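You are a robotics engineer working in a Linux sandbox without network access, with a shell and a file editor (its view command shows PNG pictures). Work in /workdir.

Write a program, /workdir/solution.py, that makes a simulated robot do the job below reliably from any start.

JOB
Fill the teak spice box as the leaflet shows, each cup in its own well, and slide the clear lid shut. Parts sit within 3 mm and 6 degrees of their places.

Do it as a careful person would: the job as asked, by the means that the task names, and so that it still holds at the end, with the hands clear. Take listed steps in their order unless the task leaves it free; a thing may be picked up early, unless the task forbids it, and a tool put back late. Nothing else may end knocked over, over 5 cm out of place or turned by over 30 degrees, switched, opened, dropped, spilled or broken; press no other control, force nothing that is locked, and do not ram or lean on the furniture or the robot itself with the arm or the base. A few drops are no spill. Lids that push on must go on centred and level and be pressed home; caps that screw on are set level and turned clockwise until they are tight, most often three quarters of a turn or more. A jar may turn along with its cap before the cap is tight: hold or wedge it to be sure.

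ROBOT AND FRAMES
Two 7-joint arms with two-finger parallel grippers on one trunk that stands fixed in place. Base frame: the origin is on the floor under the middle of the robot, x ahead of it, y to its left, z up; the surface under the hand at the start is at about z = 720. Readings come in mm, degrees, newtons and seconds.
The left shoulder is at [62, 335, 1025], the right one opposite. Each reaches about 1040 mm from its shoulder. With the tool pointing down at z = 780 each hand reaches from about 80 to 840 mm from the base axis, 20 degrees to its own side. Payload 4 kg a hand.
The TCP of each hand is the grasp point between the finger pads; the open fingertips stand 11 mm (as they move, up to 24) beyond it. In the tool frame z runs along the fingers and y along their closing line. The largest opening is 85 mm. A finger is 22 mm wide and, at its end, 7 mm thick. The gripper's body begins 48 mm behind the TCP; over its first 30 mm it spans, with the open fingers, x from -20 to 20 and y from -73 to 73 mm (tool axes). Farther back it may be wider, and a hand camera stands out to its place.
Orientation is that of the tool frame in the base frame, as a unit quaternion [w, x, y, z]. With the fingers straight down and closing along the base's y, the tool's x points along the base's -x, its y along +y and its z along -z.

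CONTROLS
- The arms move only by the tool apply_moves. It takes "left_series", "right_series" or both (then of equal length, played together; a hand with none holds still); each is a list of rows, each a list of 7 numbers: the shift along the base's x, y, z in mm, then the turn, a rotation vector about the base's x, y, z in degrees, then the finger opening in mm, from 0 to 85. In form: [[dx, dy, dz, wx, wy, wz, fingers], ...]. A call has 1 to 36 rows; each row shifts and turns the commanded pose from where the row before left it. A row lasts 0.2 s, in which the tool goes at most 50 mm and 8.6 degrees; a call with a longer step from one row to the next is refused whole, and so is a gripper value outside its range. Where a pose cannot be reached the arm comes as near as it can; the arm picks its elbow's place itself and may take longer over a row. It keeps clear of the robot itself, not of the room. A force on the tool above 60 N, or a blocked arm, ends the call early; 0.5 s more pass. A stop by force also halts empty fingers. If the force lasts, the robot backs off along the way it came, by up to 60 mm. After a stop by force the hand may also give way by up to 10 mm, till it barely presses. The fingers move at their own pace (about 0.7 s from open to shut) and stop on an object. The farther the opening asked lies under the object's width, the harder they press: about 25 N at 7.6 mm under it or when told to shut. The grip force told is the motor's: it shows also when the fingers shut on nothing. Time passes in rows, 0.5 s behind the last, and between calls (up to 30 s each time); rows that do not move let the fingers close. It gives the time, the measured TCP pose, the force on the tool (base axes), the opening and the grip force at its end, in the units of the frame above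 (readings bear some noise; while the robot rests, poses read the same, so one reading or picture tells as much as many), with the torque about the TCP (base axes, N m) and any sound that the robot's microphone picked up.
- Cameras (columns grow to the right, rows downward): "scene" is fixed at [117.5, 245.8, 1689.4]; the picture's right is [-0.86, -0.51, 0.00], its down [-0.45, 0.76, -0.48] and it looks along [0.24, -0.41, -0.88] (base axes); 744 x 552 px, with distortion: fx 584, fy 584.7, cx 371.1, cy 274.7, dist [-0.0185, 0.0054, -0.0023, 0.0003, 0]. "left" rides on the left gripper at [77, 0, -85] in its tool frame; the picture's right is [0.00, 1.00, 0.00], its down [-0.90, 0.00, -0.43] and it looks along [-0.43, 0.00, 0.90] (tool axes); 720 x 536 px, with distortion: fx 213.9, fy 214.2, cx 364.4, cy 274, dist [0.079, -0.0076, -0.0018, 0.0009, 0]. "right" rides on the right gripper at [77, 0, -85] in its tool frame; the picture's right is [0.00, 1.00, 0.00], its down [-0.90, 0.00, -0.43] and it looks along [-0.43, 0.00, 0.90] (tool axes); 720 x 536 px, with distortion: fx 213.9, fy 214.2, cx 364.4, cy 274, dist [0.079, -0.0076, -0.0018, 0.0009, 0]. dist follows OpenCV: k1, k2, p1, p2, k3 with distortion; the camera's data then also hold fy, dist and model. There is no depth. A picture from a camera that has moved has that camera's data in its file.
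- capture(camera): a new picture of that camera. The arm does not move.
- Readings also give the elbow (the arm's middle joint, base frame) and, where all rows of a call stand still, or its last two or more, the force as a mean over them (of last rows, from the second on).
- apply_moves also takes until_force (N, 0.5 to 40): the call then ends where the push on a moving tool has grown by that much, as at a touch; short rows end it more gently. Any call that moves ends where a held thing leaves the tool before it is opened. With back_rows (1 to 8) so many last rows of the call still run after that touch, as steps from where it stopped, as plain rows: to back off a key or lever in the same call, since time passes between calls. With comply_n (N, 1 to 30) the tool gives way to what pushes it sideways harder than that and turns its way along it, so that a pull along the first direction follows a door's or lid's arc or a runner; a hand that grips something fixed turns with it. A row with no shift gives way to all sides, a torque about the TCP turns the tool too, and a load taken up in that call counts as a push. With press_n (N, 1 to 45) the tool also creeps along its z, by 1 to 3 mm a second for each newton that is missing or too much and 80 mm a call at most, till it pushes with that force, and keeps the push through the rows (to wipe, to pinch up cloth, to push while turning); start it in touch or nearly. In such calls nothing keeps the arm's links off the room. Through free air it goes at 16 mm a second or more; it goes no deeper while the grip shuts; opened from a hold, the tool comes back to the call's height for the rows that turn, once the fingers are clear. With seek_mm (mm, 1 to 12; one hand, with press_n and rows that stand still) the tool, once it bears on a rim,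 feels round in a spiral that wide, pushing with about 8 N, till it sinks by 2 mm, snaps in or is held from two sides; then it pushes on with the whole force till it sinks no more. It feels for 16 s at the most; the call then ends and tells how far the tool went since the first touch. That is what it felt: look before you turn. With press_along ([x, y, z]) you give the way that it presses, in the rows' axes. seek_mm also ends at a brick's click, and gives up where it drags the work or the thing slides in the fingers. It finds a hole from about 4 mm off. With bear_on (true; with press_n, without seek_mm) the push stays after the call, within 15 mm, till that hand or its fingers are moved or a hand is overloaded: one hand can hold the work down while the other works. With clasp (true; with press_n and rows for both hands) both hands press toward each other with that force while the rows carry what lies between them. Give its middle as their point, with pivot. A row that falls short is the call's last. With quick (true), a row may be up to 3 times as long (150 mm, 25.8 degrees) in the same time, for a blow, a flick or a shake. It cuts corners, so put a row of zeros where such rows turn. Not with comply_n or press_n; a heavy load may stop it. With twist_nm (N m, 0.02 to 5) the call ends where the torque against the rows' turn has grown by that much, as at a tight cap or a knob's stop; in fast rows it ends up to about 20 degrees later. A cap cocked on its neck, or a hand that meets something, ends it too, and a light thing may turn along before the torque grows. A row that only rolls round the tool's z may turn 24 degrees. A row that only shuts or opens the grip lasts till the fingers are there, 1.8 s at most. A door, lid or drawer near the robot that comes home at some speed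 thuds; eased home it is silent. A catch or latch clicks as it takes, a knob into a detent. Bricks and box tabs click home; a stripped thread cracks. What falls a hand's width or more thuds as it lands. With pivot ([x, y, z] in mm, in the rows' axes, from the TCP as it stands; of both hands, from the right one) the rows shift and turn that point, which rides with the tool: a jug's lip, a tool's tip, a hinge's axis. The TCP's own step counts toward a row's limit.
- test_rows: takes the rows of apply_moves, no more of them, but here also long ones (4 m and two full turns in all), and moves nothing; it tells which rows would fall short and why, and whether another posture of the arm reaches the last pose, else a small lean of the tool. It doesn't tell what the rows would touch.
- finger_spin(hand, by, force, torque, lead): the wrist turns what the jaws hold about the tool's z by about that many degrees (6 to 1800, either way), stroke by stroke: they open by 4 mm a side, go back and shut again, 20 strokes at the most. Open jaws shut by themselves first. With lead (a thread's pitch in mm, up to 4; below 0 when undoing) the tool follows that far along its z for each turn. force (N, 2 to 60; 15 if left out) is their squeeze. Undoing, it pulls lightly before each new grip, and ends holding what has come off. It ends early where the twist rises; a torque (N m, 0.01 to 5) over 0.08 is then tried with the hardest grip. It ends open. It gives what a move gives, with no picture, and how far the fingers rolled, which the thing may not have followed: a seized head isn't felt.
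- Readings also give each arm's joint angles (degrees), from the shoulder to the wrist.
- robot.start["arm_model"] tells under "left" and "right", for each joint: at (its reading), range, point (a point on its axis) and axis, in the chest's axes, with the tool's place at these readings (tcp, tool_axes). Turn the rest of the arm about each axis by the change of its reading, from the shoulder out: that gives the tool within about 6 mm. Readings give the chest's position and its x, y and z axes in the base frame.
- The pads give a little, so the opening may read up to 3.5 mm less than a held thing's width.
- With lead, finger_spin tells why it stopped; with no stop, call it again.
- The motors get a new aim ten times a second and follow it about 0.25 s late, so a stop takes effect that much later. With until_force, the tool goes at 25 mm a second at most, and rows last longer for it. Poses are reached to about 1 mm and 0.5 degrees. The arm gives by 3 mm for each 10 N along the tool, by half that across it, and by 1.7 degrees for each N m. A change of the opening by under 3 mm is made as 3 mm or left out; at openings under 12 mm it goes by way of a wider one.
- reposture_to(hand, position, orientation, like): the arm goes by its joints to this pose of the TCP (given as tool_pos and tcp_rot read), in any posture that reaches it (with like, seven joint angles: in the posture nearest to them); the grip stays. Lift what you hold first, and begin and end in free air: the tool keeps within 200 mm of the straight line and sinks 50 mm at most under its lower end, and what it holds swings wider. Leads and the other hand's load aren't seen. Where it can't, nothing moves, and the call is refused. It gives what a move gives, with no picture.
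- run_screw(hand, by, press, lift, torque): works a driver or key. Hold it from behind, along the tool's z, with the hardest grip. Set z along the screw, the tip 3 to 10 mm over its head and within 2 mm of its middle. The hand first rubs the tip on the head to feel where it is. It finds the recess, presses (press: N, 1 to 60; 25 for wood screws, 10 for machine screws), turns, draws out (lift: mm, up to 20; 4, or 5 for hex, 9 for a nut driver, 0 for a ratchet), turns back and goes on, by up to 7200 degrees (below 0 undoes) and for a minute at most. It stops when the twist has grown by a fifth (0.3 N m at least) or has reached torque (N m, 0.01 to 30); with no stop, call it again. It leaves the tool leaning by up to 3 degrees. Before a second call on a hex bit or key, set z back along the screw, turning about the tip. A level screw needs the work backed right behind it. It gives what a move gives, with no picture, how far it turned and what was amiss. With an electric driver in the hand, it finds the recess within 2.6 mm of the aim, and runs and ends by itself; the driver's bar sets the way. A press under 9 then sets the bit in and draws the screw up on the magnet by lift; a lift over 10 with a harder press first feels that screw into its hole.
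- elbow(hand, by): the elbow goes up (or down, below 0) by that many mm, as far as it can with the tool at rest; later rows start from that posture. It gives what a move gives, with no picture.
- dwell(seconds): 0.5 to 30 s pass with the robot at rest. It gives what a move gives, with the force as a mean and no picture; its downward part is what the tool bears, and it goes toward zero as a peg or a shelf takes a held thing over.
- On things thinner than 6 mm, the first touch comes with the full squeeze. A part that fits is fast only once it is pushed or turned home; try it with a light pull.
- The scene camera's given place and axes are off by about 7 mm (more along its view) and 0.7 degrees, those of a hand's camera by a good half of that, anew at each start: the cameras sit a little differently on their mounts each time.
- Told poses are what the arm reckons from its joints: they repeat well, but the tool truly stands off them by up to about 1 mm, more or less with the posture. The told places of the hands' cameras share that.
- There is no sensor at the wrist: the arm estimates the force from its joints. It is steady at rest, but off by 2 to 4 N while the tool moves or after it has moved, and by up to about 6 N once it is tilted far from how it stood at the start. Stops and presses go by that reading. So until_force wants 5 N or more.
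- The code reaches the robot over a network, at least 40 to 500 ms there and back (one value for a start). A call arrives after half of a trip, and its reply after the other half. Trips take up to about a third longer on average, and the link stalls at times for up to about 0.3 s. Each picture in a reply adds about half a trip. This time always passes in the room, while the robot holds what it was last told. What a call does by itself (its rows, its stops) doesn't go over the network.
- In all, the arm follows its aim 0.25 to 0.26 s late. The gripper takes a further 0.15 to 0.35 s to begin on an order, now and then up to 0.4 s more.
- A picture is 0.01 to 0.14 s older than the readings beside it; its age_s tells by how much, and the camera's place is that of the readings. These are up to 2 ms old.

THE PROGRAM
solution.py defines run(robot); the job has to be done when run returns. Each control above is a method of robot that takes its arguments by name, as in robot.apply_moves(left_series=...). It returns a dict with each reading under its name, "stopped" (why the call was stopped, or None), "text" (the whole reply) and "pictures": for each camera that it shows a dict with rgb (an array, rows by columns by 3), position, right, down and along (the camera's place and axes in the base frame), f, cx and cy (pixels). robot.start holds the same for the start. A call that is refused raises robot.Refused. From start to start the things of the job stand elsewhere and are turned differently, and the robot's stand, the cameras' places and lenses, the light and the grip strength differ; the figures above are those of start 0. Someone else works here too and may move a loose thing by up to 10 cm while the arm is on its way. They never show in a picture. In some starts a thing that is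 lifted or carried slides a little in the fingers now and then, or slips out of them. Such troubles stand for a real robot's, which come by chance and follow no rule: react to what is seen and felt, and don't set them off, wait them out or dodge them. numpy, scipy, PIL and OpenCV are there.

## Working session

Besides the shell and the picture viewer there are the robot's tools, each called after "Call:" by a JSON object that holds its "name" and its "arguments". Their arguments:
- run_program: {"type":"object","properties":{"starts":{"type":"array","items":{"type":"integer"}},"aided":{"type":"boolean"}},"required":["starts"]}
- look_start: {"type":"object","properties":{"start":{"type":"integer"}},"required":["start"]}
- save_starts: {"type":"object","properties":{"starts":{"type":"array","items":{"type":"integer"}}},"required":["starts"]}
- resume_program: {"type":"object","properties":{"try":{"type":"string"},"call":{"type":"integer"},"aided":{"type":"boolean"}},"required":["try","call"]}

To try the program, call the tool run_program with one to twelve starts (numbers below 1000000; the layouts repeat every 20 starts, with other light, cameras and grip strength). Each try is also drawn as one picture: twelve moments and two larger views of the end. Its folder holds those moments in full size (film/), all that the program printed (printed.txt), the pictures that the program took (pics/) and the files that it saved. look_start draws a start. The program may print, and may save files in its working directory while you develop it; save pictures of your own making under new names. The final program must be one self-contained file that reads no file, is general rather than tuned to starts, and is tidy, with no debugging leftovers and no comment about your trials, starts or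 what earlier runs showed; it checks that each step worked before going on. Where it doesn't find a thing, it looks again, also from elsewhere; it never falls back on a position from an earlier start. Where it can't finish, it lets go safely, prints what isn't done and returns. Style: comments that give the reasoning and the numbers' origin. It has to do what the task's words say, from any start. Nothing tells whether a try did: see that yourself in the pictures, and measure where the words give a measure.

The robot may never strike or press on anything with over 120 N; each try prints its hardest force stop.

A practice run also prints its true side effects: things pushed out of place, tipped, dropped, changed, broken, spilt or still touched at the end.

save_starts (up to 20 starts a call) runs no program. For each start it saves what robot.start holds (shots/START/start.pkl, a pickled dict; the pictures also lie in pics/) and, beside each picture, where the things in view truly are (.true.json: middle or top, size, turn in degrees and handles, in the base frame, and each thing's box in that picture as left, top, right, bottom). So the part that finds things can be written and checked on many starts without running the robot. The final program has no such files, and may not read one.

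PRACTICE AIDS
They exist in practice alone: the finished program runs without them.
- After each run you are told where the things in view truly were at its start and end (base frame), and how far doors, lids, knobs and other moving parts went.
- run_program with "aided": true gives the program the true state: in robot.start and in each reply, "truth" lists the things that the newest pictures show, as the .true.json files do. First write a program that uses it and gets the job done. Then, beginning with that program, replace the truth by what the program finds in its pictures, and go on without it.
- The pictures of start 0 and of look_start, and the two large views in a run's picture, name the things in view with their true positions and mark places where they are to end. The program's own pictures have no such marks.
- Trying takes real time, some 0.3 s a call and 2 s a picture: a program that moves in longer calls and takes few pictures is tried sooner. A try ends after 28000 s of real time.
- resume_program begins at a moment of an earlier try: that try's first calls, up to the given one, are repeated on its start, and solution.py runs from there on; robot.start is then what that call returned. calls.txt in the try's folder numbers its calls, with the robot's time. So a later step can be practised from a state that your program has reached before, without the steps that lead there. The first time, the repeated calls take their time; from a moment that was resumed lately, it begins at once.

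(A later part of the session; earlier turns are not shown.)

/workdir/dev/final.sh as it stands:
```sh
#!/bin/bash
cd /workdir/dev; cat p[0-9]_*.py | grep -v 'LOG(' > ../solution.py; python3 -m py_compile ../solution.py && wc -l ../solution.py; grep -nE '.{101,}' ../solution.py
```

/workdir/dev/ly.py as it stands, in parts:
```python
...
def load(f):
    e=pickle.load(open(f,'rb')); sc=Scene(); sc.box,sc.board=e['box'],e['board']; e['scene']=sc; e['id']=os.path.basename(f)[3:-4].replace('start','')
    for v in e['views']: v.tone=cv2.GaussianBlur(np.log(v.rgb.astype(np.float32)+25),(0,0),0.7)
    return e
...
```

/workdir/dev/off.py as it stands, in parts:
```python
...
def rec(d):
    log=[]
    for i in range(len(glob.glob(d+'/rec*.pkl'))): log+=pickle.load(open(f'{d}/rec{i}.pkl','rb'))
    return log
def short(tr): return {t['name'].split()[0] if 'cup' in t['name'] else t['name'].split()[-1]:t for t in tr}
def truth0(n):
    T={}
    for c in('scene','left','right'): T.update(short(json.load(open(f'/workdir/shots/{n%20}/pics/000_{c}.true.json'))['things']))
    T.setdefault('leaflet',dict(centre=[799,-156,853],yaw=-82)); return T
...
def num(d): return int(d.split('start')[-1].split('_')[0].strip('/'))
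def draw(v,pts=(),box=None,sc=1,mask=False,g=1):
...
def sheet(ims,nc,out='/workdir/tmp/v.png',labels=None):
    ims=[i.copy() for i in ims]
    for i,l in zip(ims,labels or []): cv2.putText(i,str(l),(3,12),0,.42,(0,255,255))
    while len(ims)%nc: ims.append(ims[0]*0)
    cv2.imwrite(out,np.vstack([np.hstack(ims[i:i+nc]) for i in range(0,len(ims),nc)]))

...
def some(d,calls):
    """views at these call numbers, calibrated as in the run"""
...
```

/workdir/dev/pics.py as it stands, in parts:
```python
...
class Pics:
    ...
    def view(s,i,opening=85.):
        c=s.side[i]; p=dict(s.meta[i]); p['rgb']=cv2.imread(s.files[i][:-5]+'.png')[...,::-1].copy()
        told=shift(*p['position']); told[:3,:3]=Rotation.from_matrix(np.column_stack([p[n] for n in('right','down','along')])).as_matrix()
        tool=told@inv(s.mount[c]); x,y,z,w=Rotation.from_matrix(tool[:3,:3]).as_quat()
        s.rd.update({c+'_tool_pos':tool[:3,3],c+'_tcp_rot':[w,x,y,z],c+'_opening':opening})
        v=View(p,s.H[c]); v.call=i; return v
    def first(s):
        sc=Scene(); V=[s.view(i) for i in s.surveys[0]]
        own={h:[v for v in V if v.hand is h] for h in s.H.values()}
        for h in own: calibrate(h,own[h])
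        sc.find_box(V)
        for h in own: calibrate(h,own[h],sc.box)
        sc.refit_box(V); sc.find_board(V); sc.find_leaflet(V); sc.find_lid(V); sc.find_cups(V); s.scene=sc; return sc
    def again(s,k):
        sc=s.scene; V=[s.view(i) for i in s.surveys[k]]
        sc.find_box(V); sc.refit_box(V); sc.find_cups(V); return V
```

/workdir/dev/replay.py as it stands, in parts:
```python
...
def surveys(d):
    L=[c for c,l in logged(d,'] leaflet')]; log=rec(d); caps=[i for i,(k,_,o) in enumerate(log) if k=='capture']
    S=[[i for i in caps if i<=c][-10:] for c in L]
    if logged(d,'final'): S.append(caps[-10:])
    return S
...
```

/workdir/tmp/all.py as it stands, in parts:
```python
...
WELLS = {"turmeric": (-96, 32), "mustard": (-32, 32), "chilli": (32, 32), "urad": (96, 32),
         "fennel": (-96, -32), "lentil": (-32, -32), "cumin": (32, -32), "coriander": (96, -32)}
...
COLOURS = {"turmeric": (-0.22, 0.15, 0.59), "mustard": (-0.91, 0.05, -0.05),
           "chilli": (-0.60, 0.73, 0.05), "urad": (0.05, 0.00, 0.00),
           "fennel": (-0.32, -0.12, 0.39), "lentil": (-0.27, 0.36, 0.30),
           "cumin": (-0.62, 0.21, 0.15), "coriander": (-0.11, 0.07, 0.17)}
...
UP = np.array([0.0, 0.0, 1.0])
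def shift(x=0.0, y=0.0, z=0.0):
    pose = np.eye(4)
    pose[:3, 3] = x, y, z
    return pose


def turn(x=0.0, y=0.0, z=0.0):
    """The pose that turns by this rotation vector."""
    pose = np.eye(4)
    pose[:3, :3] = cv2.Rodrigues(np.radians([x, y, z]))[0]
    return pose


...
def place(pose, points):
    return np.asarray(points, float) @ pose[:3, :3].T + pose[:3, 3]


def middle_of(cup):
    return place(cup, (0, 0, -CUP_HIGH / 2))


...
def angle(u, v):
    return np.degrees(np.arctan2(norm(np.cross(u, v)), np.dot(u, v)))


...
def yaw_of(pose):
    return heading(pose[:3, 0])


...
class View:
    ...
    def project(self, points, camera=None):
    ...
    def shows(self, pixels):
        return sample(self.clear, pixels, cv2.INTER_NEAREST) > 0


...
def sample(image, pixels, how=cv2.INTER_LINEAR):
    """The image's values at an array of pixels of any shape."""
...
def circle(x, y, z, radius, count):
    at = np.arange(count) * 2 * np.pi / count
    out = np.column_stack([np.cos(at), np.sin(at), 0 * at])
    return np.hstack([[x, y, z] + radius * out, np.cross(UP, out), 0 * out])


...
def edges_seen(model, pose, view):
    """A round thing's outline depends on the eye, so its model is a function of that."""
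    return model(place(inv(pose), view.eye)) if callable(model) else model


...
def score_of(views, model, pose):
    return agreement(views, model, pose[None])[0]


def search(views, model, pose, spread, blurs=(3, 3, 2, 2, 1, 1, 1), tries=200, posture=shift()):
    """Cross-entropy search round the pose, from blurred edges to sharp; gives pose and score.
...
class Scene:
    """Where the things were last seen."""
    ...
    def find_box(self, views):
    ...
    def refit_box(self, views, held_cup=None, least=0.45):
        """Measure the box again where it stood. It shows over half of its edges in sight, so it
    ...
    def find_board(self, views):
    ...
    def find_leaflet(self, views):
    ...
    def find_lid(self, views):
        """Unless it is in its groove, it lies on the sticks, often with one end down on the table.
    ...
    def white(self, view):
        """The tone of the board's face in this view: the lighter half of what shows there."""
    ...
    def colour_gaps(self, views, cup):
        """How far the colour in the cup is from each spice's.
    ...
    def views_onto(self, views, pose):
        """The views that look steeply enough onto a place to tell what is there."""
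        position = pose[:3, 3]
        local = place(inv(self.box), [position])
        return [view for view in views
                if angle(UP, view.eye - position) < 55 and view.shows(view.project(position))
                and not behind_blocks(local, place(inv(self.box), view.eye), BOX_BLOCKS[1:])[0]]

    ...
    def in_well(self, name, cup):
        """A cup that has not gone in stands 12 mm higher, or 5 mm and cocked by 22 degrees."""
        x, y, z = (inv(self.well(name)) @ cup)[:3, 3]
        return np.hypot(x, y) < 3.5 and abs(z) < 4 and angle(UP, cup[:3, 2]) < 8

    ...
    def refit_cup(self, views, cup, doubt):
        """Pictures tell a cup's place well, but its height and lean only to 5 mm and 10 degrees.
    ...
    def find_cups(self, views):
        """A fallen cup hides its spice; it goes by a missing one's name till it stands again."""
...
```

```bash
cd /workdir/dev; grep -n "def find_cups" -A24 p3_scene.py; grep -n "def colour_gaps" -A22 p3_scene.py; grep -n "def advance_cup" -A28 p6_job.py; grep -n "def work" -A24 p6_job.py; python3 - <<'EOF'
from pics import *
for run in '026_start213','025_start208':
    P=Pics(run); print(run,[g[0] for g in P.surveys]); S={i for g in P.surveys for i in g}
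    for g in P.surveys[1:]:
        print('  before',g[0],[(i,P.side[i][0],np.round(P.view(i).tool[:3,3]).tolist()) for i in [i for i in P.ids if i<g[0] and i not in S][-3:]])
EOF
```

```text
343:    def find_cups(self, views):
344-        """A fallen cup hides its spice; it goes by a missing one's name till it stands again."""
345-        cups = [(cup, self.as_fallen(views, cup)) for cup in self.standing_cups(views)]
346-        found = self.name_cups(views, [cup for cup, fallen in cups if fallen is None])
347-        missing = [name for name in WELLS if name not in found]
348-        if missing and self.first_cups:
349-            fallen = [fallen for _, fallen in cups if fallen is not None]
350-            fallen += self.lying_cups(views, found.values())
351-            ends = [(cup, self.novelty(views, cup)) for cup in fallen]
352-            for cup, score in sorted(ends, key=BY_SCORE, reverse=True):
353-                if score > 0.12: LOG('fallen', score, middle_of(cup), cup[:3, 2])
354-                if missing and score > SEEN / 2 and self.could_be_cup(cup, found.values()):
355-                    found[missing.pop(0)] = self.refit_cup(self.views_onto(views, cup), cup, 2)
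356-        self.filled = [name for name, cup in found.items() if self.in_well(name, cup)]
357-        self.cups = {name: cup for name, cup in found.items() if name not in self.filled}
358-        if not self.first_cups:
359-            self.first_views, self.first_cups = views, list(found.values())
360-
361-
196:    def colour_gaps(self, views, cup):
197-        """How far the colour in the cup is from each spice's.
198-
199-        Light and shade move a colour by about 1 on this scale; two spices differ by 3 or more.
200-        """
201-        spice = place(cup, np.vstack([circle(0, 0, -2.5, r, 16)[:, :3] for r in (5, 10, 14)]))
202-        tones = []
203-        for view in self.views_onto(views, cup):
204-            pixels, white = view.project(spice), self.white(view)
205-            steep = angle(cup[:3, 2], view.eye - cup[:3, 3]) < 65
206-            if steep and white is not None and view.shows(pixels).all():
207-                tones.append(np.median(sample(view.tone, pixels), axis=0) - white)
208-        if not tones:
209-            return np.full(len(COLOURS), np.inf)
210-        red, green, blue = np.median(tones, axis=0)
211-        known = np.array([*COLOURS.values()])
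212-        scale = np.array([0.15, 0.04, 0.04]) + 0.15 * abs(known)
213-        return norm(([(red + green + blue) / 3, red - green, green - blue] - known) / scale, axis=1)
214-
215-    def name_cups(self, views, cups):
216-        """Deal the spices out among the cups, each once. The surest cups come first."""
217-        gaps = np.reshape([self.colour_gaps(views, cup) for cup in cups], (-1, len(COLOURS)))
218-        surplus = np.arange(len(cups))[:, None] >= len(COLOURS)
198:    def advance_cup(self, name):
199-        """Take the cup to its well, or else make a move after which that can be done."""
200-        scene = self.scene
201-        if name not in scene.cups:
202-            raise Setback(f"the {name} is not to be seen")
203-        over_well = [drum(scene.well(name), CUP_R + 2, -CUP_HIGH, 60)]
204-        for other, cup in scene.cups.items():
205-            if other != name and gap(place(cup, CUP_POINTS), over_well) < 0:
206-                return self.relay(other)
207-        carry = plan_carry(self.hands, scene.cups[name], scene.well(name), SQUARE_GRASPS,
208-                           scene.solids(name))
209-        if carry:
210-            LOG('plan', name, carry.hand.side, carry.cost, carry.opening, angle(UP, -carry.hold[:3, 2]), yaw_of(carry.spin))
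211-            self.pick_cup(name, carry)
212-            self.put_in_well(carry.spin)
213-        else:
214-            self.relay(name)
215-
216-    def relay(self, name):
217-        name, carry, goal = plan_relay(self.scene, self.hands, name)
218-        LOG('relay', name, carry.hand.side, carry.cost, carry.opening, lean_to(-carry.hold[:3, 2]), carry.hold[:3, 3], goal[:3, 3], goal[:3, 2])
219-        self.pick_cup(name, carry)
220-        self.put_down(goal @ carry.spin)
221-        self.survey()
222-
223-    # ------------------------------------------------------------------------ the box and the lid
224-
225-    def inspect_box(self, with_cups):
226-        """Measure the box from above, and the lid in its groove or else check the cups."""
402:    def work(self):
403-        """Go through the leaflet's steps. After any setback, look at everything again."""
404-        for _ in range(14):
405-            try:
406-                if self.surveys:
407-                    self.free_hand()
408-                self.survey()
409-                for step in range(30):  # up to three carries for each cup, and the lid's steps
410-                    if self.scene.waiting():
411-                        self.advance_cup(self.scene.waiting()[0])
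412-                        continue
413-                    self.inspect_box(with_cups=step > 0)  # else the survey has just seen them
414-                    if self.advance_lid():
415-                        return True
416-            except Setback as setback:
417-                LOG('SETBACK', setback)
418-                print(f"Setback: {setback}. Looking again.")
419-        return False
420-
421-
422-def run(robot):
423-    job = Job(robot)
424-    done = job.work()
425-    try:
426-        if not done:
026_start213 [7, 60, 108, 158, 207, 341, 382, 483]
  before 60 [(41, 'r', [313.0, -19.0, 865.0]), (43, 'r', [312.0, -18.0, 795.0])]
  before 108 [(43, 'r', [312.0, -18.0, 795.0]), (88, 'r', [466.0, -138.0, 886.0]), (90, 'r', [487.0, -141.0, 837.0])]
  before 158 [(90, 'r', [487.0, -141.0, 837.0]), (142, 'l', [292.0, -44.0, 860.0]), (144, 'l', [290.0, -43.0, 804.0])]
  before 207 [(144, 'l', [290.0, -43.0, 804.0]), (189, 'r', [297.0, -22.0, 858.0]), (191, 'r', [306.0, -22.0, 808.0])]
  before 341 [(326, 'l', [524.0, -130.0, 821.0]), (328, 'l', [390.0, 13.0, 873.0]), (330, 'l', [389.0, 14.0, 801.0])]
  before 382 [(330, 'l', [389.0, 14.0, 801.0]), (370, 'r', [404.0, -19.0, 866.0]), (372, 'r', [404.0, -19.0, 803.0])]
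  before 483 [(466, 'r', [436.0, -180.0, 899.0]), (470, 'r', [436.0, -178.0, 898.0]), (472, 'r', [410.0, -110.0, 816.0])]
025_start208 [5, 145, 226, 271]
  before 145 [(127, 'r', [429.0, -301.0, 823.0]), (130, 'r', [343.0, 157.0, 874.0]), (133, 'r', [344.0, 156.0, 804.0])]
  before 226 [(211, 'l', [373.0, -171.0, 821.0]), (213, 'l', [501.0, 48.0, 874.0]), (215, 'l', [500.0, 49.0, 801.0])]
  before 271 [(215, 'l', [500.0, 49.0, 801.0]), (256, 'r', [500.0, 46.0, 875.0]), (258, 'r', [499.0, 46.0, 804.0])]
```

View /workdir/runs/026_start213/film.png

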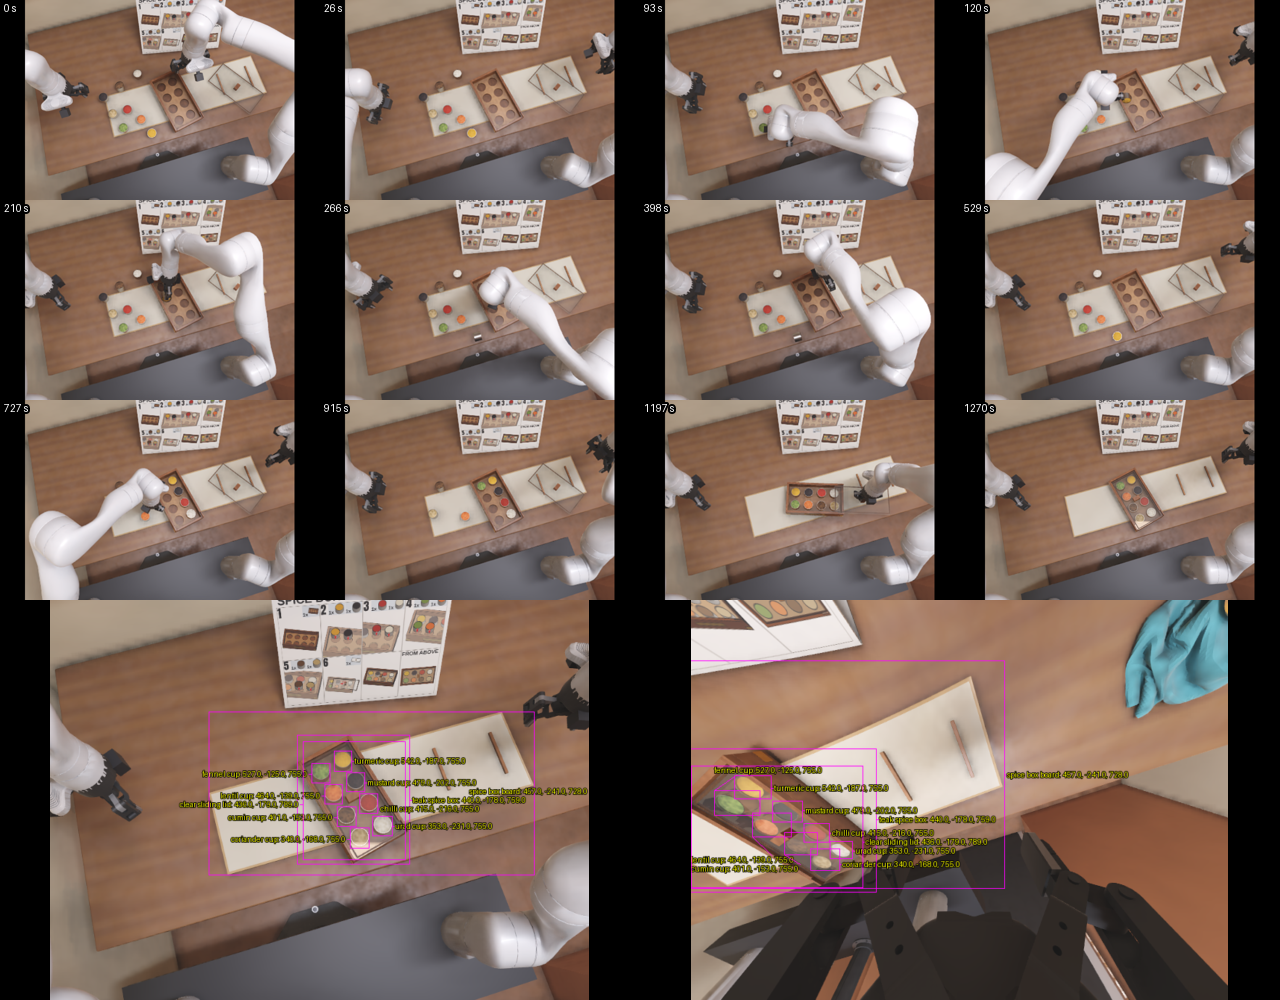

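```bash
cd /workdir/dev; python3 - <<'EOF'
from pics import *
ims=[];lab=[]
for run,ids in ('025_start208',(133,)),('026_start213',(372,472)):
    P=Pics(run)
    for i in ids:
        v=P.view(i); ims.append(draw(v,[],(190,100,350,300),1.5)); lab.append(f'{run} {i}')
sheet(ims,3,labels=lab)
EOF
python3 - <<'EOF'
for run,n in (('025_start208',133),('026_start213',372),('026_start213',472)):
    import glob,os
    ids=sorted(int(os.path.basename(f).split('_')[0]) for f in glob.glob(f'/workdir/runs/{run}/pics/*.json') if not os.path.basename(f).startswith('000'))
    L=open(f'/workdir/runs/{run}/calls.txt').read().split('\n'); C=[k for k,l in enumerate(L) if 'capture' in l]
    k=C[ids.index(n)]; print(run,n,L[k:k+8])
EOF
```

```text
025_start208 133 ['110 213.7 s capture', '111 214.9 s apply_moves', '112 216.0 s apply_moves', '113 217.3 s apply_moves', '114 218.1 s apply_moves', '115 219.4 s apply_moves', '116 221.2 s apply_moves', '117 222.5 s apply_moves']
026_start213 372 ['330 823.5 s capture', '331 824.9 s apply_moves', '332 827.0 s apply_moves', '333 828.0 s apply_moves', '334 829.6 s apply_moves', '335 831.6 s apply_moves', '336 833.2 s apply_moves', '337 836.8 s apply_moves']
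026_start213 472 ['426 1026.0 s capture', '427 1028.8 s apply_moves', '428 1033.7 s apply_moves', '429 1034.8 s apply_moves', '430 1035.8 s apply_moves', '431 1037.8 s apply_moves', '432 1039.0 s apply_moves', '433 1040.4 s apply_moves']
```

View /workdir/tmp/v.png

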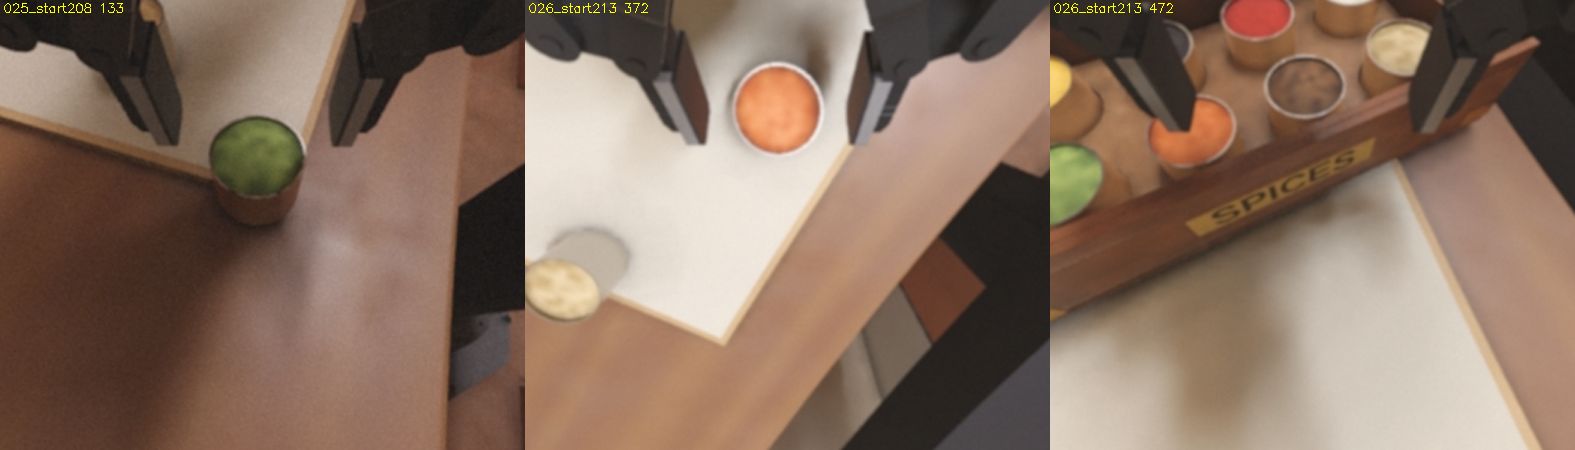

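```bash
cd /workdir; cat > solution.py <<'EOF'
def run(robot):
    print(robot.start["text"][:1500])
    robot.capture(camera="right")
EOF
```

```text
(no output)
```

Call:
{"name": "resume_program", "arguments": {"try": "025_start208", "call": 112}}

```text
start 208: the program ran to its end; ended at 216 s after 1 calls; force stops 0; side effects: none; picture: runs/028_start208/film.png
truly, at the start (base frame, mm): teak spice box middle [402.0, -204.0, 759.0], turned -93.0 degrees; turmeric cup middle [354.0, -20.0, 747.0], turned -93.0 degrees; mustard cup middle [528.0, 121.0, 747.0], turned -22.0 degrees; chilli cup middle [354.0, 45.0, 747.0], turned -72.0 degrees; urad cup middle [597.0, -53.0, 738.0], turned 31.0 degrees; fennel cup middle [343.0, 156.0, 747.0], turned -87.0 degrees; lentil cup middle [257.0, -109.0, 738.0], turned 25.0 degrees; cumin cup middle [501.0, 48.0, 747.0], turned -93.0 degrees; coriander cup middle [438.0, 91.0, 747.0], turned 36.0 degrees; clear sliding lid middle [421.0, -531.0, 749.0], turned -93.0 degrees; spice box board middle [414.0, -255.0, 728.0], turned -93.0 degrees; spice box leaflet middle [737.0, -331.0, 853.0], turned -102.0 degrees
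truly, at the end (base frame, mm): teak spice box middle [402.0, -204.0, 759.0], turned -93.0 degrees; turmeric cup middle [440.0, -110.0, 755.0], turned -127.0 degrees; mustard cup middle [437.0, -174.0, 755.0], turned -41.0 degrees; chilli cup middle [432.0, -239.0, 755.0], turned -60.0 degrees; urad cup middle [428.0, -302.0, 755.0], turned 42.0 degrees; fennel cup middle [343.0, 156.0, 747.0], turned -87.0 degrees; lentil cup middle [257.0, -109.0, 738.0], turned 25.0 degrees; cumin cup middle [501.0, 48.0, 747.0], turned -93.0 degrees; coriander cup middle [438.0, 91.0, 747.0], turned 36.0 degrees; clear sliding lid middle [421.0, -531.0, 749.0], turned -93.0 degrees; spice box board middle [414.0, -255.0, 728.0], turned -93.0 degrees
time_s: 216.0
left_tool_pos: [519.0, 279.7, 999.4]
left_tcp_rot: [0.0, 0.99, 0.144, -0.003]
left_ft_force: [0.4, 1.4, 1.1]
left_moment: [-0.19, -0.01, -0.09]
left_opening: 49.2
left_grasp_force: 0.1
left_joint angles: [16.5, 23.4, 15.4, 86.2, -6.5, 71.6, -16.7]
left_elbow: [222.9, 288.0, 1410.1]
right_tool_pos: [343.3, 156.2, 789.5]
right_tcp_rot: [-0.001, 0.607, 0.795, 0.001]
right_ft_force: [0.9, -4.7, 0.9]
right_moment: [0.53, 0.16, 0.0]
right_opening: 58.4
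right_grasp_force: 0.1
right_joint angles: [45.7, 52.7, -26.2, 79.2, 25.8, 53.9, 27.1]
right_elbow: [296.9, -95.9, 1281.8]
right joints allow a turn about the tool's z of: [260.0, -170.0]
chest position: [-0.0, 0.1, 1024.7]
chest axes: [[1.0, 0.0, 0.0], [0.0, 1.0, 0.0], [0.0, 0.0, 1.0]]
```

Call:
{"name": "resume_program", "arguments": {"try": "026_start213", "call": 332}}

```text
start 213: the program ran to its end; ended at 828 s after 1 calls; force stops 0; side effects: none; picture: runs/029_start213/film.png
truly, at the start (base frame, mm): teak spice box middle [436.0, -179.0, 759.0], turned -169.0 degrees; turmeric cup middle [313.0, -18.0, 738.0], turned 18.0 degrees; mustard cup middle [554.0, 168.0, 747.0], turned -102.0 degrees; chilli cup middle [458.0, 66.0, 747.0], turned -90.0 degrees; urad cup middle [631.0, -31.0, 738.0], turned -91.0 degrees; fennel cup middle [376.0, 107.0, 747.0], turned 25.0 degrees; lentil cup middle [391.0, 13.0, 747.0], turned 135.0 degrees; cumin cup middle [590.0, 75.0, 742.0], turned 3.0 degrees; coriander cup middle [458.0, 141.0, 747.0], turned -90.0 degrees; clear sliding lid middle [414.0, -501.0, 749.0], turned 33.0 degrees; spice box board middle [457.0, -241.0, 728.0], turned -90.0 degrees; spice box leaflet middle [799.0, -311.0, 853.0], turned -101.0 degrees
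truly, at the end (base frame, mm): teak spice box middle [436.0, -179.0, 759.0], turned -169.0 degrees; turmeric cup middle [537.0, -192.0, 755.0], turned 39.0 degrees; mustard cup middle [474.0, -204.0, 755.0], turned -136.0 degrees; chilli cup middle [410.0, -216.0, 755.0], turned -112.0 degrees; urad cup middle [347.0, -228.0, 755.0], turned -96.0 degrees; fennel cup middle [524.0, -129.0, 755.0], turned 21.0 degrees; lentil cup middle [400.0, -10.0, 747.0], turned 154.0 degrees; cumin cup middle [590.0, 75.0, 742.0], turned 3.0 degrees; coriander cup middle [458.0, 141.0, 747.0], turned -90.0 degrees; clear sliding lid middle [414.0, -501.0, 749.0], turned 33.0 degrees; spice box board middle [457.0, -241.0, 728.0], turned -90.0 degrees
time_s: 827.0
left_tool_pos: [519.9, 280.2, 999.6]
left_tcp_rot: [0.0, 0.959, 0.282, 0.001]
left_ft_force: [1.9, 0.0, 0.0]
left_moment: [0.02, 0.04, 0.01]
left_opening: 85.1
left_grasp_force: 0.1
left_joint angles: [25.5, 24.3, 28.9, 86.8, -12.0, 72.0, -27.8]
left_elbow: [221.0, 259.8, 1407.0]
right_tool_pos: [403.5, -18.7, 768.0]
right_tcp_rot: [-0.331, 0.463, 0.8, 0.19]
right_ft_force: [-1.0, -0.9, 2.0]
right_moment: [-0.11, -0.29, -0.04]
right_opening: 58.5
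right_grasp_force: 0.1
right_joint angles: [5.2, 55.3, -15.0, 101.4, -44.4, 47.1, 142.0]
right_elbow: [404.1, -304.1, 1266.1]
right joints allow a turn about the tool's z of: [340.0, -130.0]
chest position: [-0.1, 0.1, 1024.8]
chest axes: [[1.0, 0.0, 0.0], [0.0, 1.0, 0.0], [0.0, 0.0, 1.0]]
stopped in row 6 (right hand): the force on the tool changed by as much as was asked; the commanded pose now lies on the row's line, as far along as the tool got
```

Call:
{"name": "resume_program", "arguments": {"try": "026_start213", "call": 428}}

```text
start 213: the program ran to its end; ended at 1032 s after 1 calls; force stops 0; side effects: none; picture: runs/030_start213/film.png
truly, at the start (base frame, mm): teak spice box middle [436.0, -179.0, 759.0], turned -169.0 degrees; turmeric cup middle [313.0, -18.0, 738.0], turned 18.0 degrees; mustard cup middle [554.0, 168.0, 747.0], turned -102.0 degrees; chilli cup middle [458.0, 66.0, 747.0], turned -90.0 degrees; urad cup middle [631.0, -31.0, 738.0], turned -91.0 degrees; fennel cup middle [376.0, 107.0, 747.0], turned 25.0 degrees; lentil cup middle [391.0, 13.0, 747.0], turned 135.0 degrees; cumin cup middle [590.0, 75.0, 742.0], turned 3.0 degrees; coriander cup middle [458.0, 141.0, 747.0], turned -90.0 degrees; clear sliding lid middle [414.0, -501.0, 749.0], turned 33.0 degrees; spice box board middle [457.0, -241.0, 728.0], turned -90.0 degrees; spice box leaflet middle [799.0, -311.0, 853.0], turned -101.0 degrees
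truly, at the end (base frame, mm): teak spice box middle [440.0, -172.0, 759.0], turned -112.0 degrees; turmeric cup middle [507.0, -95.0, 755.0], turned 89.0 degrees; mustard cup middle [482.0, -155.0, 755.0], turned -92.0 degrees; chilli cup middle [458.0, -214.0, 755.0], turned -65.0 degrees; urad cup middle [433.0, -274.0, 755.0], turned -53.0 degrees; fennel cup middle [447.0, -71.0, 755.0], turned 77.0 degrees; lentil cup middle [423.0, -130.0, 755.0], turned -159.0 degrees; cumin cup middle [398.0, -191.0, 755.0], turned 17.0 degrees; coriander cup middle [449.0, 120.0, 747.0], turned -96.0 degrees; clear sliding lid middle [415.0, -501.0, 749.0], turned 33.0 degrees; spice box board middle [457.0, -241.0, 728.0], turned -90.0 degrees; spice box leaflet middle [799.0, -311.0, 853.0], turned -101.0 degrees
time_s: 1031.9
left_tool_pos: [613.8, 509.9, 1005.5]
left_tcp_rot: [-0.016, 0.955, 0.296, 0.01]
left_ft_force: [-1.5, -7.5, -2.2]
left_moment: [1.13, -0.17, -0.18]
left_opening: 49.0
left_grasp_force: 0.1
left_joint angles: [-10.5, 39.0, 14.5, 58.4, -7.5, 82.3, -11.8]
left_elbow: [321.0, 383.8, 1351.0]
right_tool_pos: [363.7, -166.1, 786.4]
right_tcp_rot: [-0.001, 0.379, 0.925, -0.002]
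right_ft_force: [-0.3, -0.1, 0.8]
right_moment: [-0.11, -0.01, 0.05]
right_opening: 85.1
right_grasp_force: 0.1
right_joint angles: [6.7, 35.6, -29.6, 123.9, 36.0, 29.3, 71.5]
right_elbow: [301.1, -308.1, 1369.1]
right joints allow a turn about the tool's z of: [350.0, -140.0]
chest position: [-0.2, -0.2, 1024.8]
chest axes: [[1.0, 0.0, 0.0001], [0.0, 1.0, 0.0003], [-0.0001, -0.0003, 1.0]]
```

```bash
cd /workdir/dev; ./final.sh; cat > t54.py <<'EOF'
from pics import *
import io
P=Pics('026_start213'); off._LOGF=io.StringIO(); sc=P.first(); off._LOGF=sys.stdout
sc.filled=list(WELLS)[:5]
V=P.again(5)
for n,c in sc.cups.items(): print(n,middle_of(c).round(1),c[:3,2].round(2),angle(UP,c[:3,2]).round())
c=sc.cups['lentil']; true=shift(400,-10,764.6); near=sc.views_onto(V,true)
print(len(near),score_of(near,cup_edges,c),score_of(near,cup_edges,true),search(near,cup_edges,true,(2,2,0,0,0,0))[1])
ims=[]
for v in near[:6]:
    u=v.project(middle_of(true)); r=30; ims.append(draw(v,[place(c,edges_seen(cup_edges,c,v)[:,:3])],(u[0]-r,u[1]-r,2*r,2*r),4))
sheet(ims,6)
vs=[]
for i,d in (370,5),(372,2):
    vs.append(P.view(i,58)); print('tool lean',angle(UP,-vs[-1].tool[:3,2])); c=sc.refit_cup(vs,c,d); print(middle_of(c).round(1),angle(UP,c[:3,2]).round(),score_of(vs[-1:],cup_edges,c),search(vs,cup_edges,true,(2,2,0,0,0,0))[1],score_of(vs,cup_edges,c))
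EOF
python3 t54.py
```

```text
1754 ../solution.py
[0] box support (0.75 0.74) [-0.  -0.   0.5] -0.03
[0] seated? turmeric 6 0.71 0.71 [-0.4 -0.1 -0.2]
[0] seated? mustard 7 0.66 0.67 [-0.3  0.1 -0. ]
[0] seated? chilli 5 0.68 0.68 [ 0.1 -0.1 -0. ]
[0] seated? urad 6 0.73 0.74 [ 0.8 -0.5  0.3]
[0] seated? fennel 7 0.59 0.59 [ 1.2 -0.9 -0.6]
[0] seated? lentil 8 0.09 0.23 [ 1.   3.5 -1.3]
[0] seated? cumin 5 0.12 0.47 [ 1.1 -6.   0.3]
[0] seated? coriander 7 0.14 0.42 [ 1.2  8.4 -0.6]
[0] cup 0.59 [402.3  -6.8 749.5] 12.71
[0] cup 0.49 [589.8  73.8 743.3] 11.45
[0] cup 0.41 [458.2 138.9 745.8] 6.08
[0] colours 8 {'tur': 0.9, 'mus': 0.5, 'chi': 0.5, 'ura': 0.3, 'fen': 0.4, 'len': 1.8, 'cum': 0.4, 'cor': 0.4}
lentil [402.3  -6.8 749.5] [-0.14 -0.17  0.98] 13.0
cumin [589.8  73.8 743.3] [0.2  0.01 0.98] 11.0
coriander [458.2 138.9 745.8] [-0.01  0.11  0.99] 6.0
4 0.5870538506113386 0.5654291063484967 0.569150897652104
tool lean 44.94296807279021
[399.9 -11.1 746.6] 0.0 0.726149914213005 0.7262853030422091 0.726149914213005
tool lean 44.95106927951305
[399.8 -11.  746.6] 0.0 0.7355005276537387 0.730476487262078 0.7305566416162962
```

View /workdir/tmp/v.png

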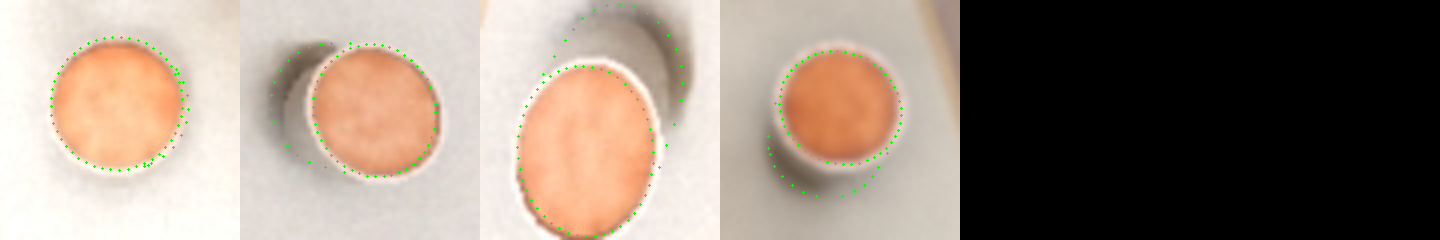

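```bash
cd /workdir/dev; cat > t55.py <<'EOF'
from pics import *
import io
P=Pics('026_start213'); off._LOGF=io.StringIO(); sc=P.first()
sc.filled=list(WELLS)[:5]
V=[P.view(i) for i in P.surveys[5]]; b0=sc.board
sc.find_box(V); sc.refit_box(V); sc.find_board(V); print(b0[:3,3],sc.board[:3,3],yaw_of(sc.board)); sc.find_leaflet(V); sc.find_lid(V)
off._LOGF=sys.stdout
sc.find_cups(V)
true=shift(400,-10,764.6)
print(dict(zip(COLOURS,sc.colour_gaps(V,true).round(1))))
spice = place(true, np.vstack([circle(0, 0, -2.5, r, 16)[:, :3] for r in (5, 10, 14)]))
for v in sc.views_onto(V,true):
    w=sc.white(v); t=np.median(sample(v.tone,v.project(spice)),0); r,g,b=t-w
    print(v.call,(np.exp(w)-25).round(),(np.exp(t)-25).round(),np.round([(r+g+b)/3,r-g,g-b],2))
print([ (c[:3,3]).round() for c in sc.first_cups])
EOF
python3 t55.py | grep -v seated
```

```text
[ 456.34 -236.71  728.6 ] [ 461.36 -236.75  728.6 ] -90.18059458760305
[0] cup 0.59 [402.3  -6.8 749.5] 12.71
[0] cup 0.49 [589.8  73.8 743.3] 11.45
[0] cup 0.41 [458.2 138.9 745.8] 6.08
[0] lying? 0.34 0.64 [   4.4 -173.    38. ]
[0] underside? cumin 1.88 0.05
[0] colours 7 {'tur': 0.9, 'mus': 0.5, 'chi': 0.4, 'ura': 0.4, 'fen': 0.3, 'cum': 0.4, 'cor': 0.4}
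[0] fallen 0.43 [402.3  -6.8 749.5] [ 0.1  0.2 -1. ]
[0] fallen 0.21 [241.8 235.9 735.9] [ 0.1 -1.   0.2]
[0] fallen 0.19 [402.3  -4.8 751.6] [-0.2 -0.9 -0.3]
[0] fallen 0.18 [402.9  -5.6 749.2] [-0.3 -0.9 -0.2]
{'turmeric': np.float64(3.5), 'mustard': np.float64(6.8), 'chilli': np.float64(4.6), 'urad': np.float64(7.7), 'fennel': np.float64(6.6), 'lentil': np.float64(1.9), 'cumin': np.float64(1.9), 'coriander': np.float64(3.4)}
341 [253. 245. 236.] [255. 198. 150.] [-0.19  0.19  0.21]
344 [227. 221. 214.] [238. 174. 137.] [-0.19  0.25  0.18]
347 [254. 246. 239.] [254. 193. 152.] [-0.21  0.22  0.18]
353 [204. 192. 179.] [220. 134.  85.] [-0.29  0.37  0.31]
[array([631., -31., 754.]), array([458.,  66., 765.]), array([313., -18., 755.]), array([554., 168., 765.]), array([391.,  13., 764.]), array([375., 107., 765.]), array([593.,  74., 761.]), array([458., 141., 764.])]
```

```bash
cd /workdir/dev; cat > t56.py <<'EOF'
# per-view tones of standing and upside-down cups in all recorded surveys with truth
from pics import *
import io
off._LOGF=io.StringIO(); out=[]
def entry(sc,V,cup,**k):
    spice=place(cup,np.vstack([circle(0,0,-2.5,r,16)[:,:3] for r in(5,10,14)])); near=sc.views_onto(V,cup); tones=[]
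    for v in near:
        px,w=v.project(spice),sc.white(v)
        if w is not None and v.shows(px).all(): tones.append((np.median(sample(v.tone,px),0),w))
    if len(near)<2 or not tones: return
    m,u=(np.mean([search([v],model,cup,(1.5,1.5,1,0,0,0),(2,1,0,0),60)[1] for v in near]) for model in(mouth_edges,underside_edges)) if not k['seated'] else (0,0)
    out.append(dict(k,tones=np.array(tones),lead=u-m))
for d in sorted(glob.glob('/workdir/runs/0[12]*')):
    if not os.path.exists(d+'/rec0.pkl') or 'log.txt' not in os.listdir(d): continue
    log=rec(d); caps=[(i,k['camera'],o) for i,(n,k,o) in enumerate(log) if n=='capture']; S=[];k=0; seen=set()
    while k+10<=len(caps):
        g=caps[k:k+10]
        if [c[1][0] for c in g]==list('llllrrrrrr') and all(c[2]['pictures'][c[1]]['position'][2]>1000 for c in g): S.append(g); k+=10
        else: k+=1
    for si,g in enumerate(S):
        T={}
        for c in g: T.update(short(c[2].get('truth',[])))
        if 'box' not in T: continue
        todo=[n for n in WELLS if n in T and not 30<T[n]['tilt']<150 and (n,si%3,tuple(np.round(np.array(T[n]['centre'])/20))) not in seen]
        if not todo: continue
        V=some(d,[c[0] for c in g]); T0=truth0(num(d)); sc=Scene()
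        sc.box=shift(*T['box']['centre'][:2],728.6)@turn(z=T['box']['yaw']); sc.board=shift(*T0['board']['centre'][:2],728.6)@turn(z=T0['board']['yaw'])
        if 'lid' in T and T['lid']['centre'][2]>770: continue
        for n in todo:
            seen.add((n,si%3,tuple(np.round(np.array(T[n]['centre'])/20))))
            cup=shift(*np.array(T[n]['centre'])+18*UP); near=sc.views_onto(V,cup); seated=sc.in_well(n,cup)
            if len(near)<2: continue
            if not seated: cup=search(near,cup_edges,cup,(4,4,4,12,12,0))[0]
            entry(sc,V,cup,run=d[-12:],call=g[0][0],name=n,tilt=T[n]['tilt'],seated=seated)
    print(d,len(out),flush=True); pickle.dump(out,open('/workdir/tmp/tones.pkl','wb'))
P=Pics('026_start211'); sc=P.first()
for k in 7,9,11:
    V=[P.view(i) for i in P.surveys[k]]; cup=shift(289,81,756); cup=search(sc.views_onto(V,cup),cup_edges,cup,(4,4,4,12,12,0))[0]
    entry(sc,V,cup,run='211',call=k,name='fennel',tilt=180,seated=False)
P=Pics('026_start213'); sc=P.first(); V=[P.view(i) for i in P.surveys[5]]; cup=shift(400,-10,764.6)
entry(sc,V,search(sc.views_onto(V,cup),cup_edges,cup,(4,4,4,12,12,0))[0],run='213',call=5,name='lentil',tilt=0,seated=False)
pickle.dump(out,open('/workdir/tmp/tones.pkl','wb')); print('done')
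EOF
python3 t56.py > ../tmp/t56.out 2>&1; tail -3 ../tmp/t56.out
```

```text
/workdir/runs/024_start139 1023
/workdir/runs/024_start205 1039
done
```

```bash
cd /workdir/dev; cat > t57.py <<'EOF'
from off import *
E=pickle.load(open('/workdir/tmp/tones.pkl','rb'))
def feat(t): return np.stack([t.mean(-1),t[...,0]-t[...,1],t[...,1]-t[...,2]],-1)
# colour against the exposure of the board
for n in COLOURS:
    T=np.concatenate([e['tones'] for e in E if e['name']==n and e['tilt']<90]); w=np.exp(T[:,1].mean(1))-25; f=feat(T[:,0]-T[:,1])
    print(f'{n:9s}',*[f"{a}:{((w>=a)&(w<b)).sum()}{np.median(f[(w>=a)&(w<b)],0)}" for a,b in((0,150),(150,185),(185,205),(205,220),(220,235),(235,260))])
def rule_all(t): return np.median(t[:,0]-t[:,1],0)
def rule_dark(t):
    w=t[:,1].mean(1); k=w<=max(np.log(25+215),w.min()); return np.median((t[:,0]-t[:,1])[k],0)
def rule_half(t):
    w=t[:,1].mean(1); k=w<=max(np.log(25+215),np.percentile(w,34)); return np.median((t[:,0]-t[:,1])[k],0)
known=np.array([*COLOURS.values()]); scale=np.array([.15,.04,.04])+.15*abs(known)
for rule in rule_all,rule_dark,rule_half:
    bad=[];G=[]
    for e in E:
        g=norm((feat(rule(e['tones']))-known)/scale,axis=1); j=list(COLOURS).index(e['name'])
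        if e['tilt']<90:
            G.append(g[j]); m=np.delete(g,j).min()-g[j]
            if m<0.7: bad.append((e['run'][-8:],e['name'],len(e['tones']),round(g[j],1),list(COLOURS)[np.where(np.arange(8)==j,99,g).argmin()],round(m,1)))
    print(rule.__name__,np.percentile(G,[50,90,99,100]),len(bad),[tuple(map(str,b)) for b in bad])
print('upside down')
for e in E:
    if e['tilt']>90:
        f=feat(rule_all(e['tones'])); g=norm((f-known)/scale,axis=1); print(e['run'],e['call'],e['name'],e['seated'],f,list(COLOURS)[g.argmin()],g.min().round(1),round(e['lead'],2),np.ptp(feat(e['tones'][:,0]-e['tones'][:,1])[:,0]).round(2))
for n in COLOURS:
    L=[e['lead'] for e in E if e['name']==n and e['tilt']<90 and not e['seated']]; print(n,len(L),np.percentile(L,[0,50,90,97,100]))
EOF
python3 t57.py
```

```text
turmeric  0:3[-0.24  0.16  0.64] 150:128[-0.25  0.17  0.65] 185:270[-0.27  0.16  0.64] 205:176[-0.3   0.17  0.64] 220:59[-0.32  0.17  0.65] 235:19[-0.29  0.15  0.66]
mustard   0:3[-0.78  0.03 -0.08] 150:145[-0.87  0.04 -0.06] 185:291[-0.88  0.05 -0.06] 205:194[-0.9   0.06 -0.06] 220:56[-0.92  0.05 -0.06] 235:22[-0.94  0.07 -0.05]
chilli    0:2[-0.51  0.71  0.04] 150:145[-0.55  0.73  0.04] 185:298[-0.55  0.73  0.05] 205:187[-0.57  0.73  0.05] 220:56[-0.63  0.74  0.05] 235:20[-0.62  0.74  0.06]
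urad      0:2[ 0.17 -0.01 -0.01] 150:117[ 0.1  -0.01 -0.01] 185:264[ 0.08 -0.01 -0.01] 205:197[ 0.07 -0.01 -0.01] 220:60[ 0.03 -0.   -0.01] 235:17[ 0.01 -0.   -0.01]
fennel    0:4[-0.31 -0.14  0.37] 150:138[-0.31 -0.13  0.39] 185:263[-0.33 -0.13  0.39] 205:195[-0.35 -0.12  0.39] 220:57[-0.36 -0.12  0.39] 235:21[-0.35 -0.12  0.4 ]
lentil    0:3[-0.18  0.35  0.32] 150:139[-0.27  0.38  0.32] 185:277[-0.28  0.38  0.32] 205:195[-0.28  0.37  0.31] 220:62[-0.31  0.37  0.33] 235:20[-0.25  0.29  0.29]
cumin     0:3[-0.56  0.18  0.15] 150:127[-0.64  0.21  0.14] 185:258[-0.6   0.21  0.14] 205:177[-0.62  0.21  0.15] 220:51[-0.64  0.21  0.15] 235:21[-0.63  0.22  0.15]
coriander 0:3[-0.12  0.07  0.16] 150:140[-0.11  0.07  0.17] 185:257[-0.12  0.07  0.17] 205:161[-0.13  0.07  0.17] 220:51[-0.14  0.07  0.17] 235:20[-0.12  0.07  0.16]
rule_all [0.34 0.75 1.45 2.32] 7 [('_start58', 'coriander', '3', '1.7', 'cumin', '0.5'), ('_start57', 'turmeric', '6', '2.3', 'coriander', '0.1'), ('_start57', 'lentil', '6', '1.5', 'cumin', '0.6'), ('start105', 'lentil', '4', '1.8', 'cumin', '0.3'), ('start113', 'turmeric', '5', '2.1', 'coriander', '0.7'), ('start113', 'lentil', '7', '1.8', 'cumin', '0.0'), ('213', 'lentil', '4', '1.9', 'cumin', '0.0')]
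rule_dark [0.35 0.81 1.5  2.11] 2 [('start105', 'lentil', '4', '2.1', 'cumin', '0.1'), ('start113', 'lentil', '7', '1.7', 'cumin', '0.2')]
rule_half [0.35 0.77 1.48 1.98] 2 [('start105', 'lentil', '4', '1.8', 'cumin', '0.4'), ('start113', 'lentil', '7', '1.9', 'cumin', '0.1')]
upside down
/012_start22 105 turmeric False [-0.59  0.07  0.02] mustard 2.0 0.09 0.23
/012_start25 108 turmeric False [-0.69  0.12  0.07] cumin 1.9 0.1 0.13
/012_start25 108 mustard False [-0.58  0.09  0.04] cumin 2.4 0.09 0.28
/012_start27 101 mustard False [-0.68  0.09  0.06] cumin 2.2 0.08 0.36
/012_start27 101 chilli False [-0.42  0.04  0.01] mustard 2.1 0.1 0.26
/014_start42 300 coriander False [-0.17  0.04 -0.03] urad 1.9 0.12 0.15
/014_start42 362 coriander True [-0.07  0.   -0.03] urad 1.1 0 0.34
/014_start42 394 coriander True [ 0.12 -0.03 -0.02] urad 1.1 0 0.06
/014_start42 431 coriander True [-0.06 -0.   -0.04] urad 1.2 0 0.39
/014_start42 722 coriander False [-0.14  0.02 -0.02] urad 1.4 0.08 0.45
/014_start42 763 coriander False [-0.13  0.03  0.02] urad 1.5 0.09 0.27
/014_start45 46 turmeric False [-0.08  0.03 -0.04] urad 1.5 0.11 0.41
/014_start45 118 turmeric False [ 0.04 -0.01 -0.07] urad 1.7 0.1 0.64
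/014_start45 193 turmeric False [-0.25  0.05  0.04] coriander 2.2 0.07 0.58
/014_start45 193 fennel False [ 0.13 -0.03 -0.07] urad 2.0 0.14 0.19
/014_start45 235 turmeric False [-0.21  0.05 -0.02] urad 2.2 0.11 0.2
/014_start45 235 fennel False [-0.11  0.01 -0.05] urad 1.5 0.12 0.3
/014_start45 280 turmeric False [-0.14  0.03  0.02] urad 1.5 0.11 0.31
/014_start45 280 fennel False [-0.03 -0.   -0.02] urad 0.7 0.11 0.6
/014_start45 320 turmeric False [-0.2   0.04  0.  ] urad 1.9 0.12 0.26
/014_start45 320 fennel False [ 0.09 -0.02 -0.07] urad 1.8 0.15 0.19
/014_start45 380 fennel False [-0.1   0.02 -0.  ] urad 1.1 0.1 0.38
/014_start50 331 cumin False [-0.51  0.05  0.  ] mustard 1.7 0.09 0.26
/018_start60 276 cumin False [-0.48  0.05  0.01] mustard 1.9 0.09 0.42
/018_start69 96 urad False [-0.57  0.07  0.02] mustard 2.0 0.06 0.15
/018_start69 136 urad False [-0.56  0.07  0.01] mustard 1.8 0.09 0.25
/018_start69 176 urad False [-0.61  0.07  0.  ] mustard 1.6 0.11 0.14
/018_start69 217 urad False [-0.58  0.07  0.01] mustard 1.8 0.07 0.19
/018_start75 271 coriander False [-0.06 -0.   -0.01] urad 0.8 0.07 0.38
211 7 fennel False [-0.16  0.03 -0.  ] urad 1.5 0.09 0.38
211 9 fennel False [ 0.04 -0.01 -0.06] urad 1.5 0.1 0.31
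211 11 fennel False [ 0.04 -0.03 -0.06] urad 1.8 0.1 0.3
turmeric 55 [-0.18  0.    0.05  0.06  0.08]
mustard 62 [-0.11 -0.    0.02  0.03  0.05]
chilli 69 [-0.14  0.01  0.04  0.05  0.09]
urad 85 [-0.14 -0.02  0.02  0.03  0.03]
fennel 86 [-0.15 -0.01  0.03  0.05  0.07]
lentil 94 [-0.19  0.    0.03  0.04  0.05]
cumin 99 [-0.21 -0.03  0.01  0.03  0.07]
coriander 110 [-0.08 -0.01  0.02  0.02  0.03]
```

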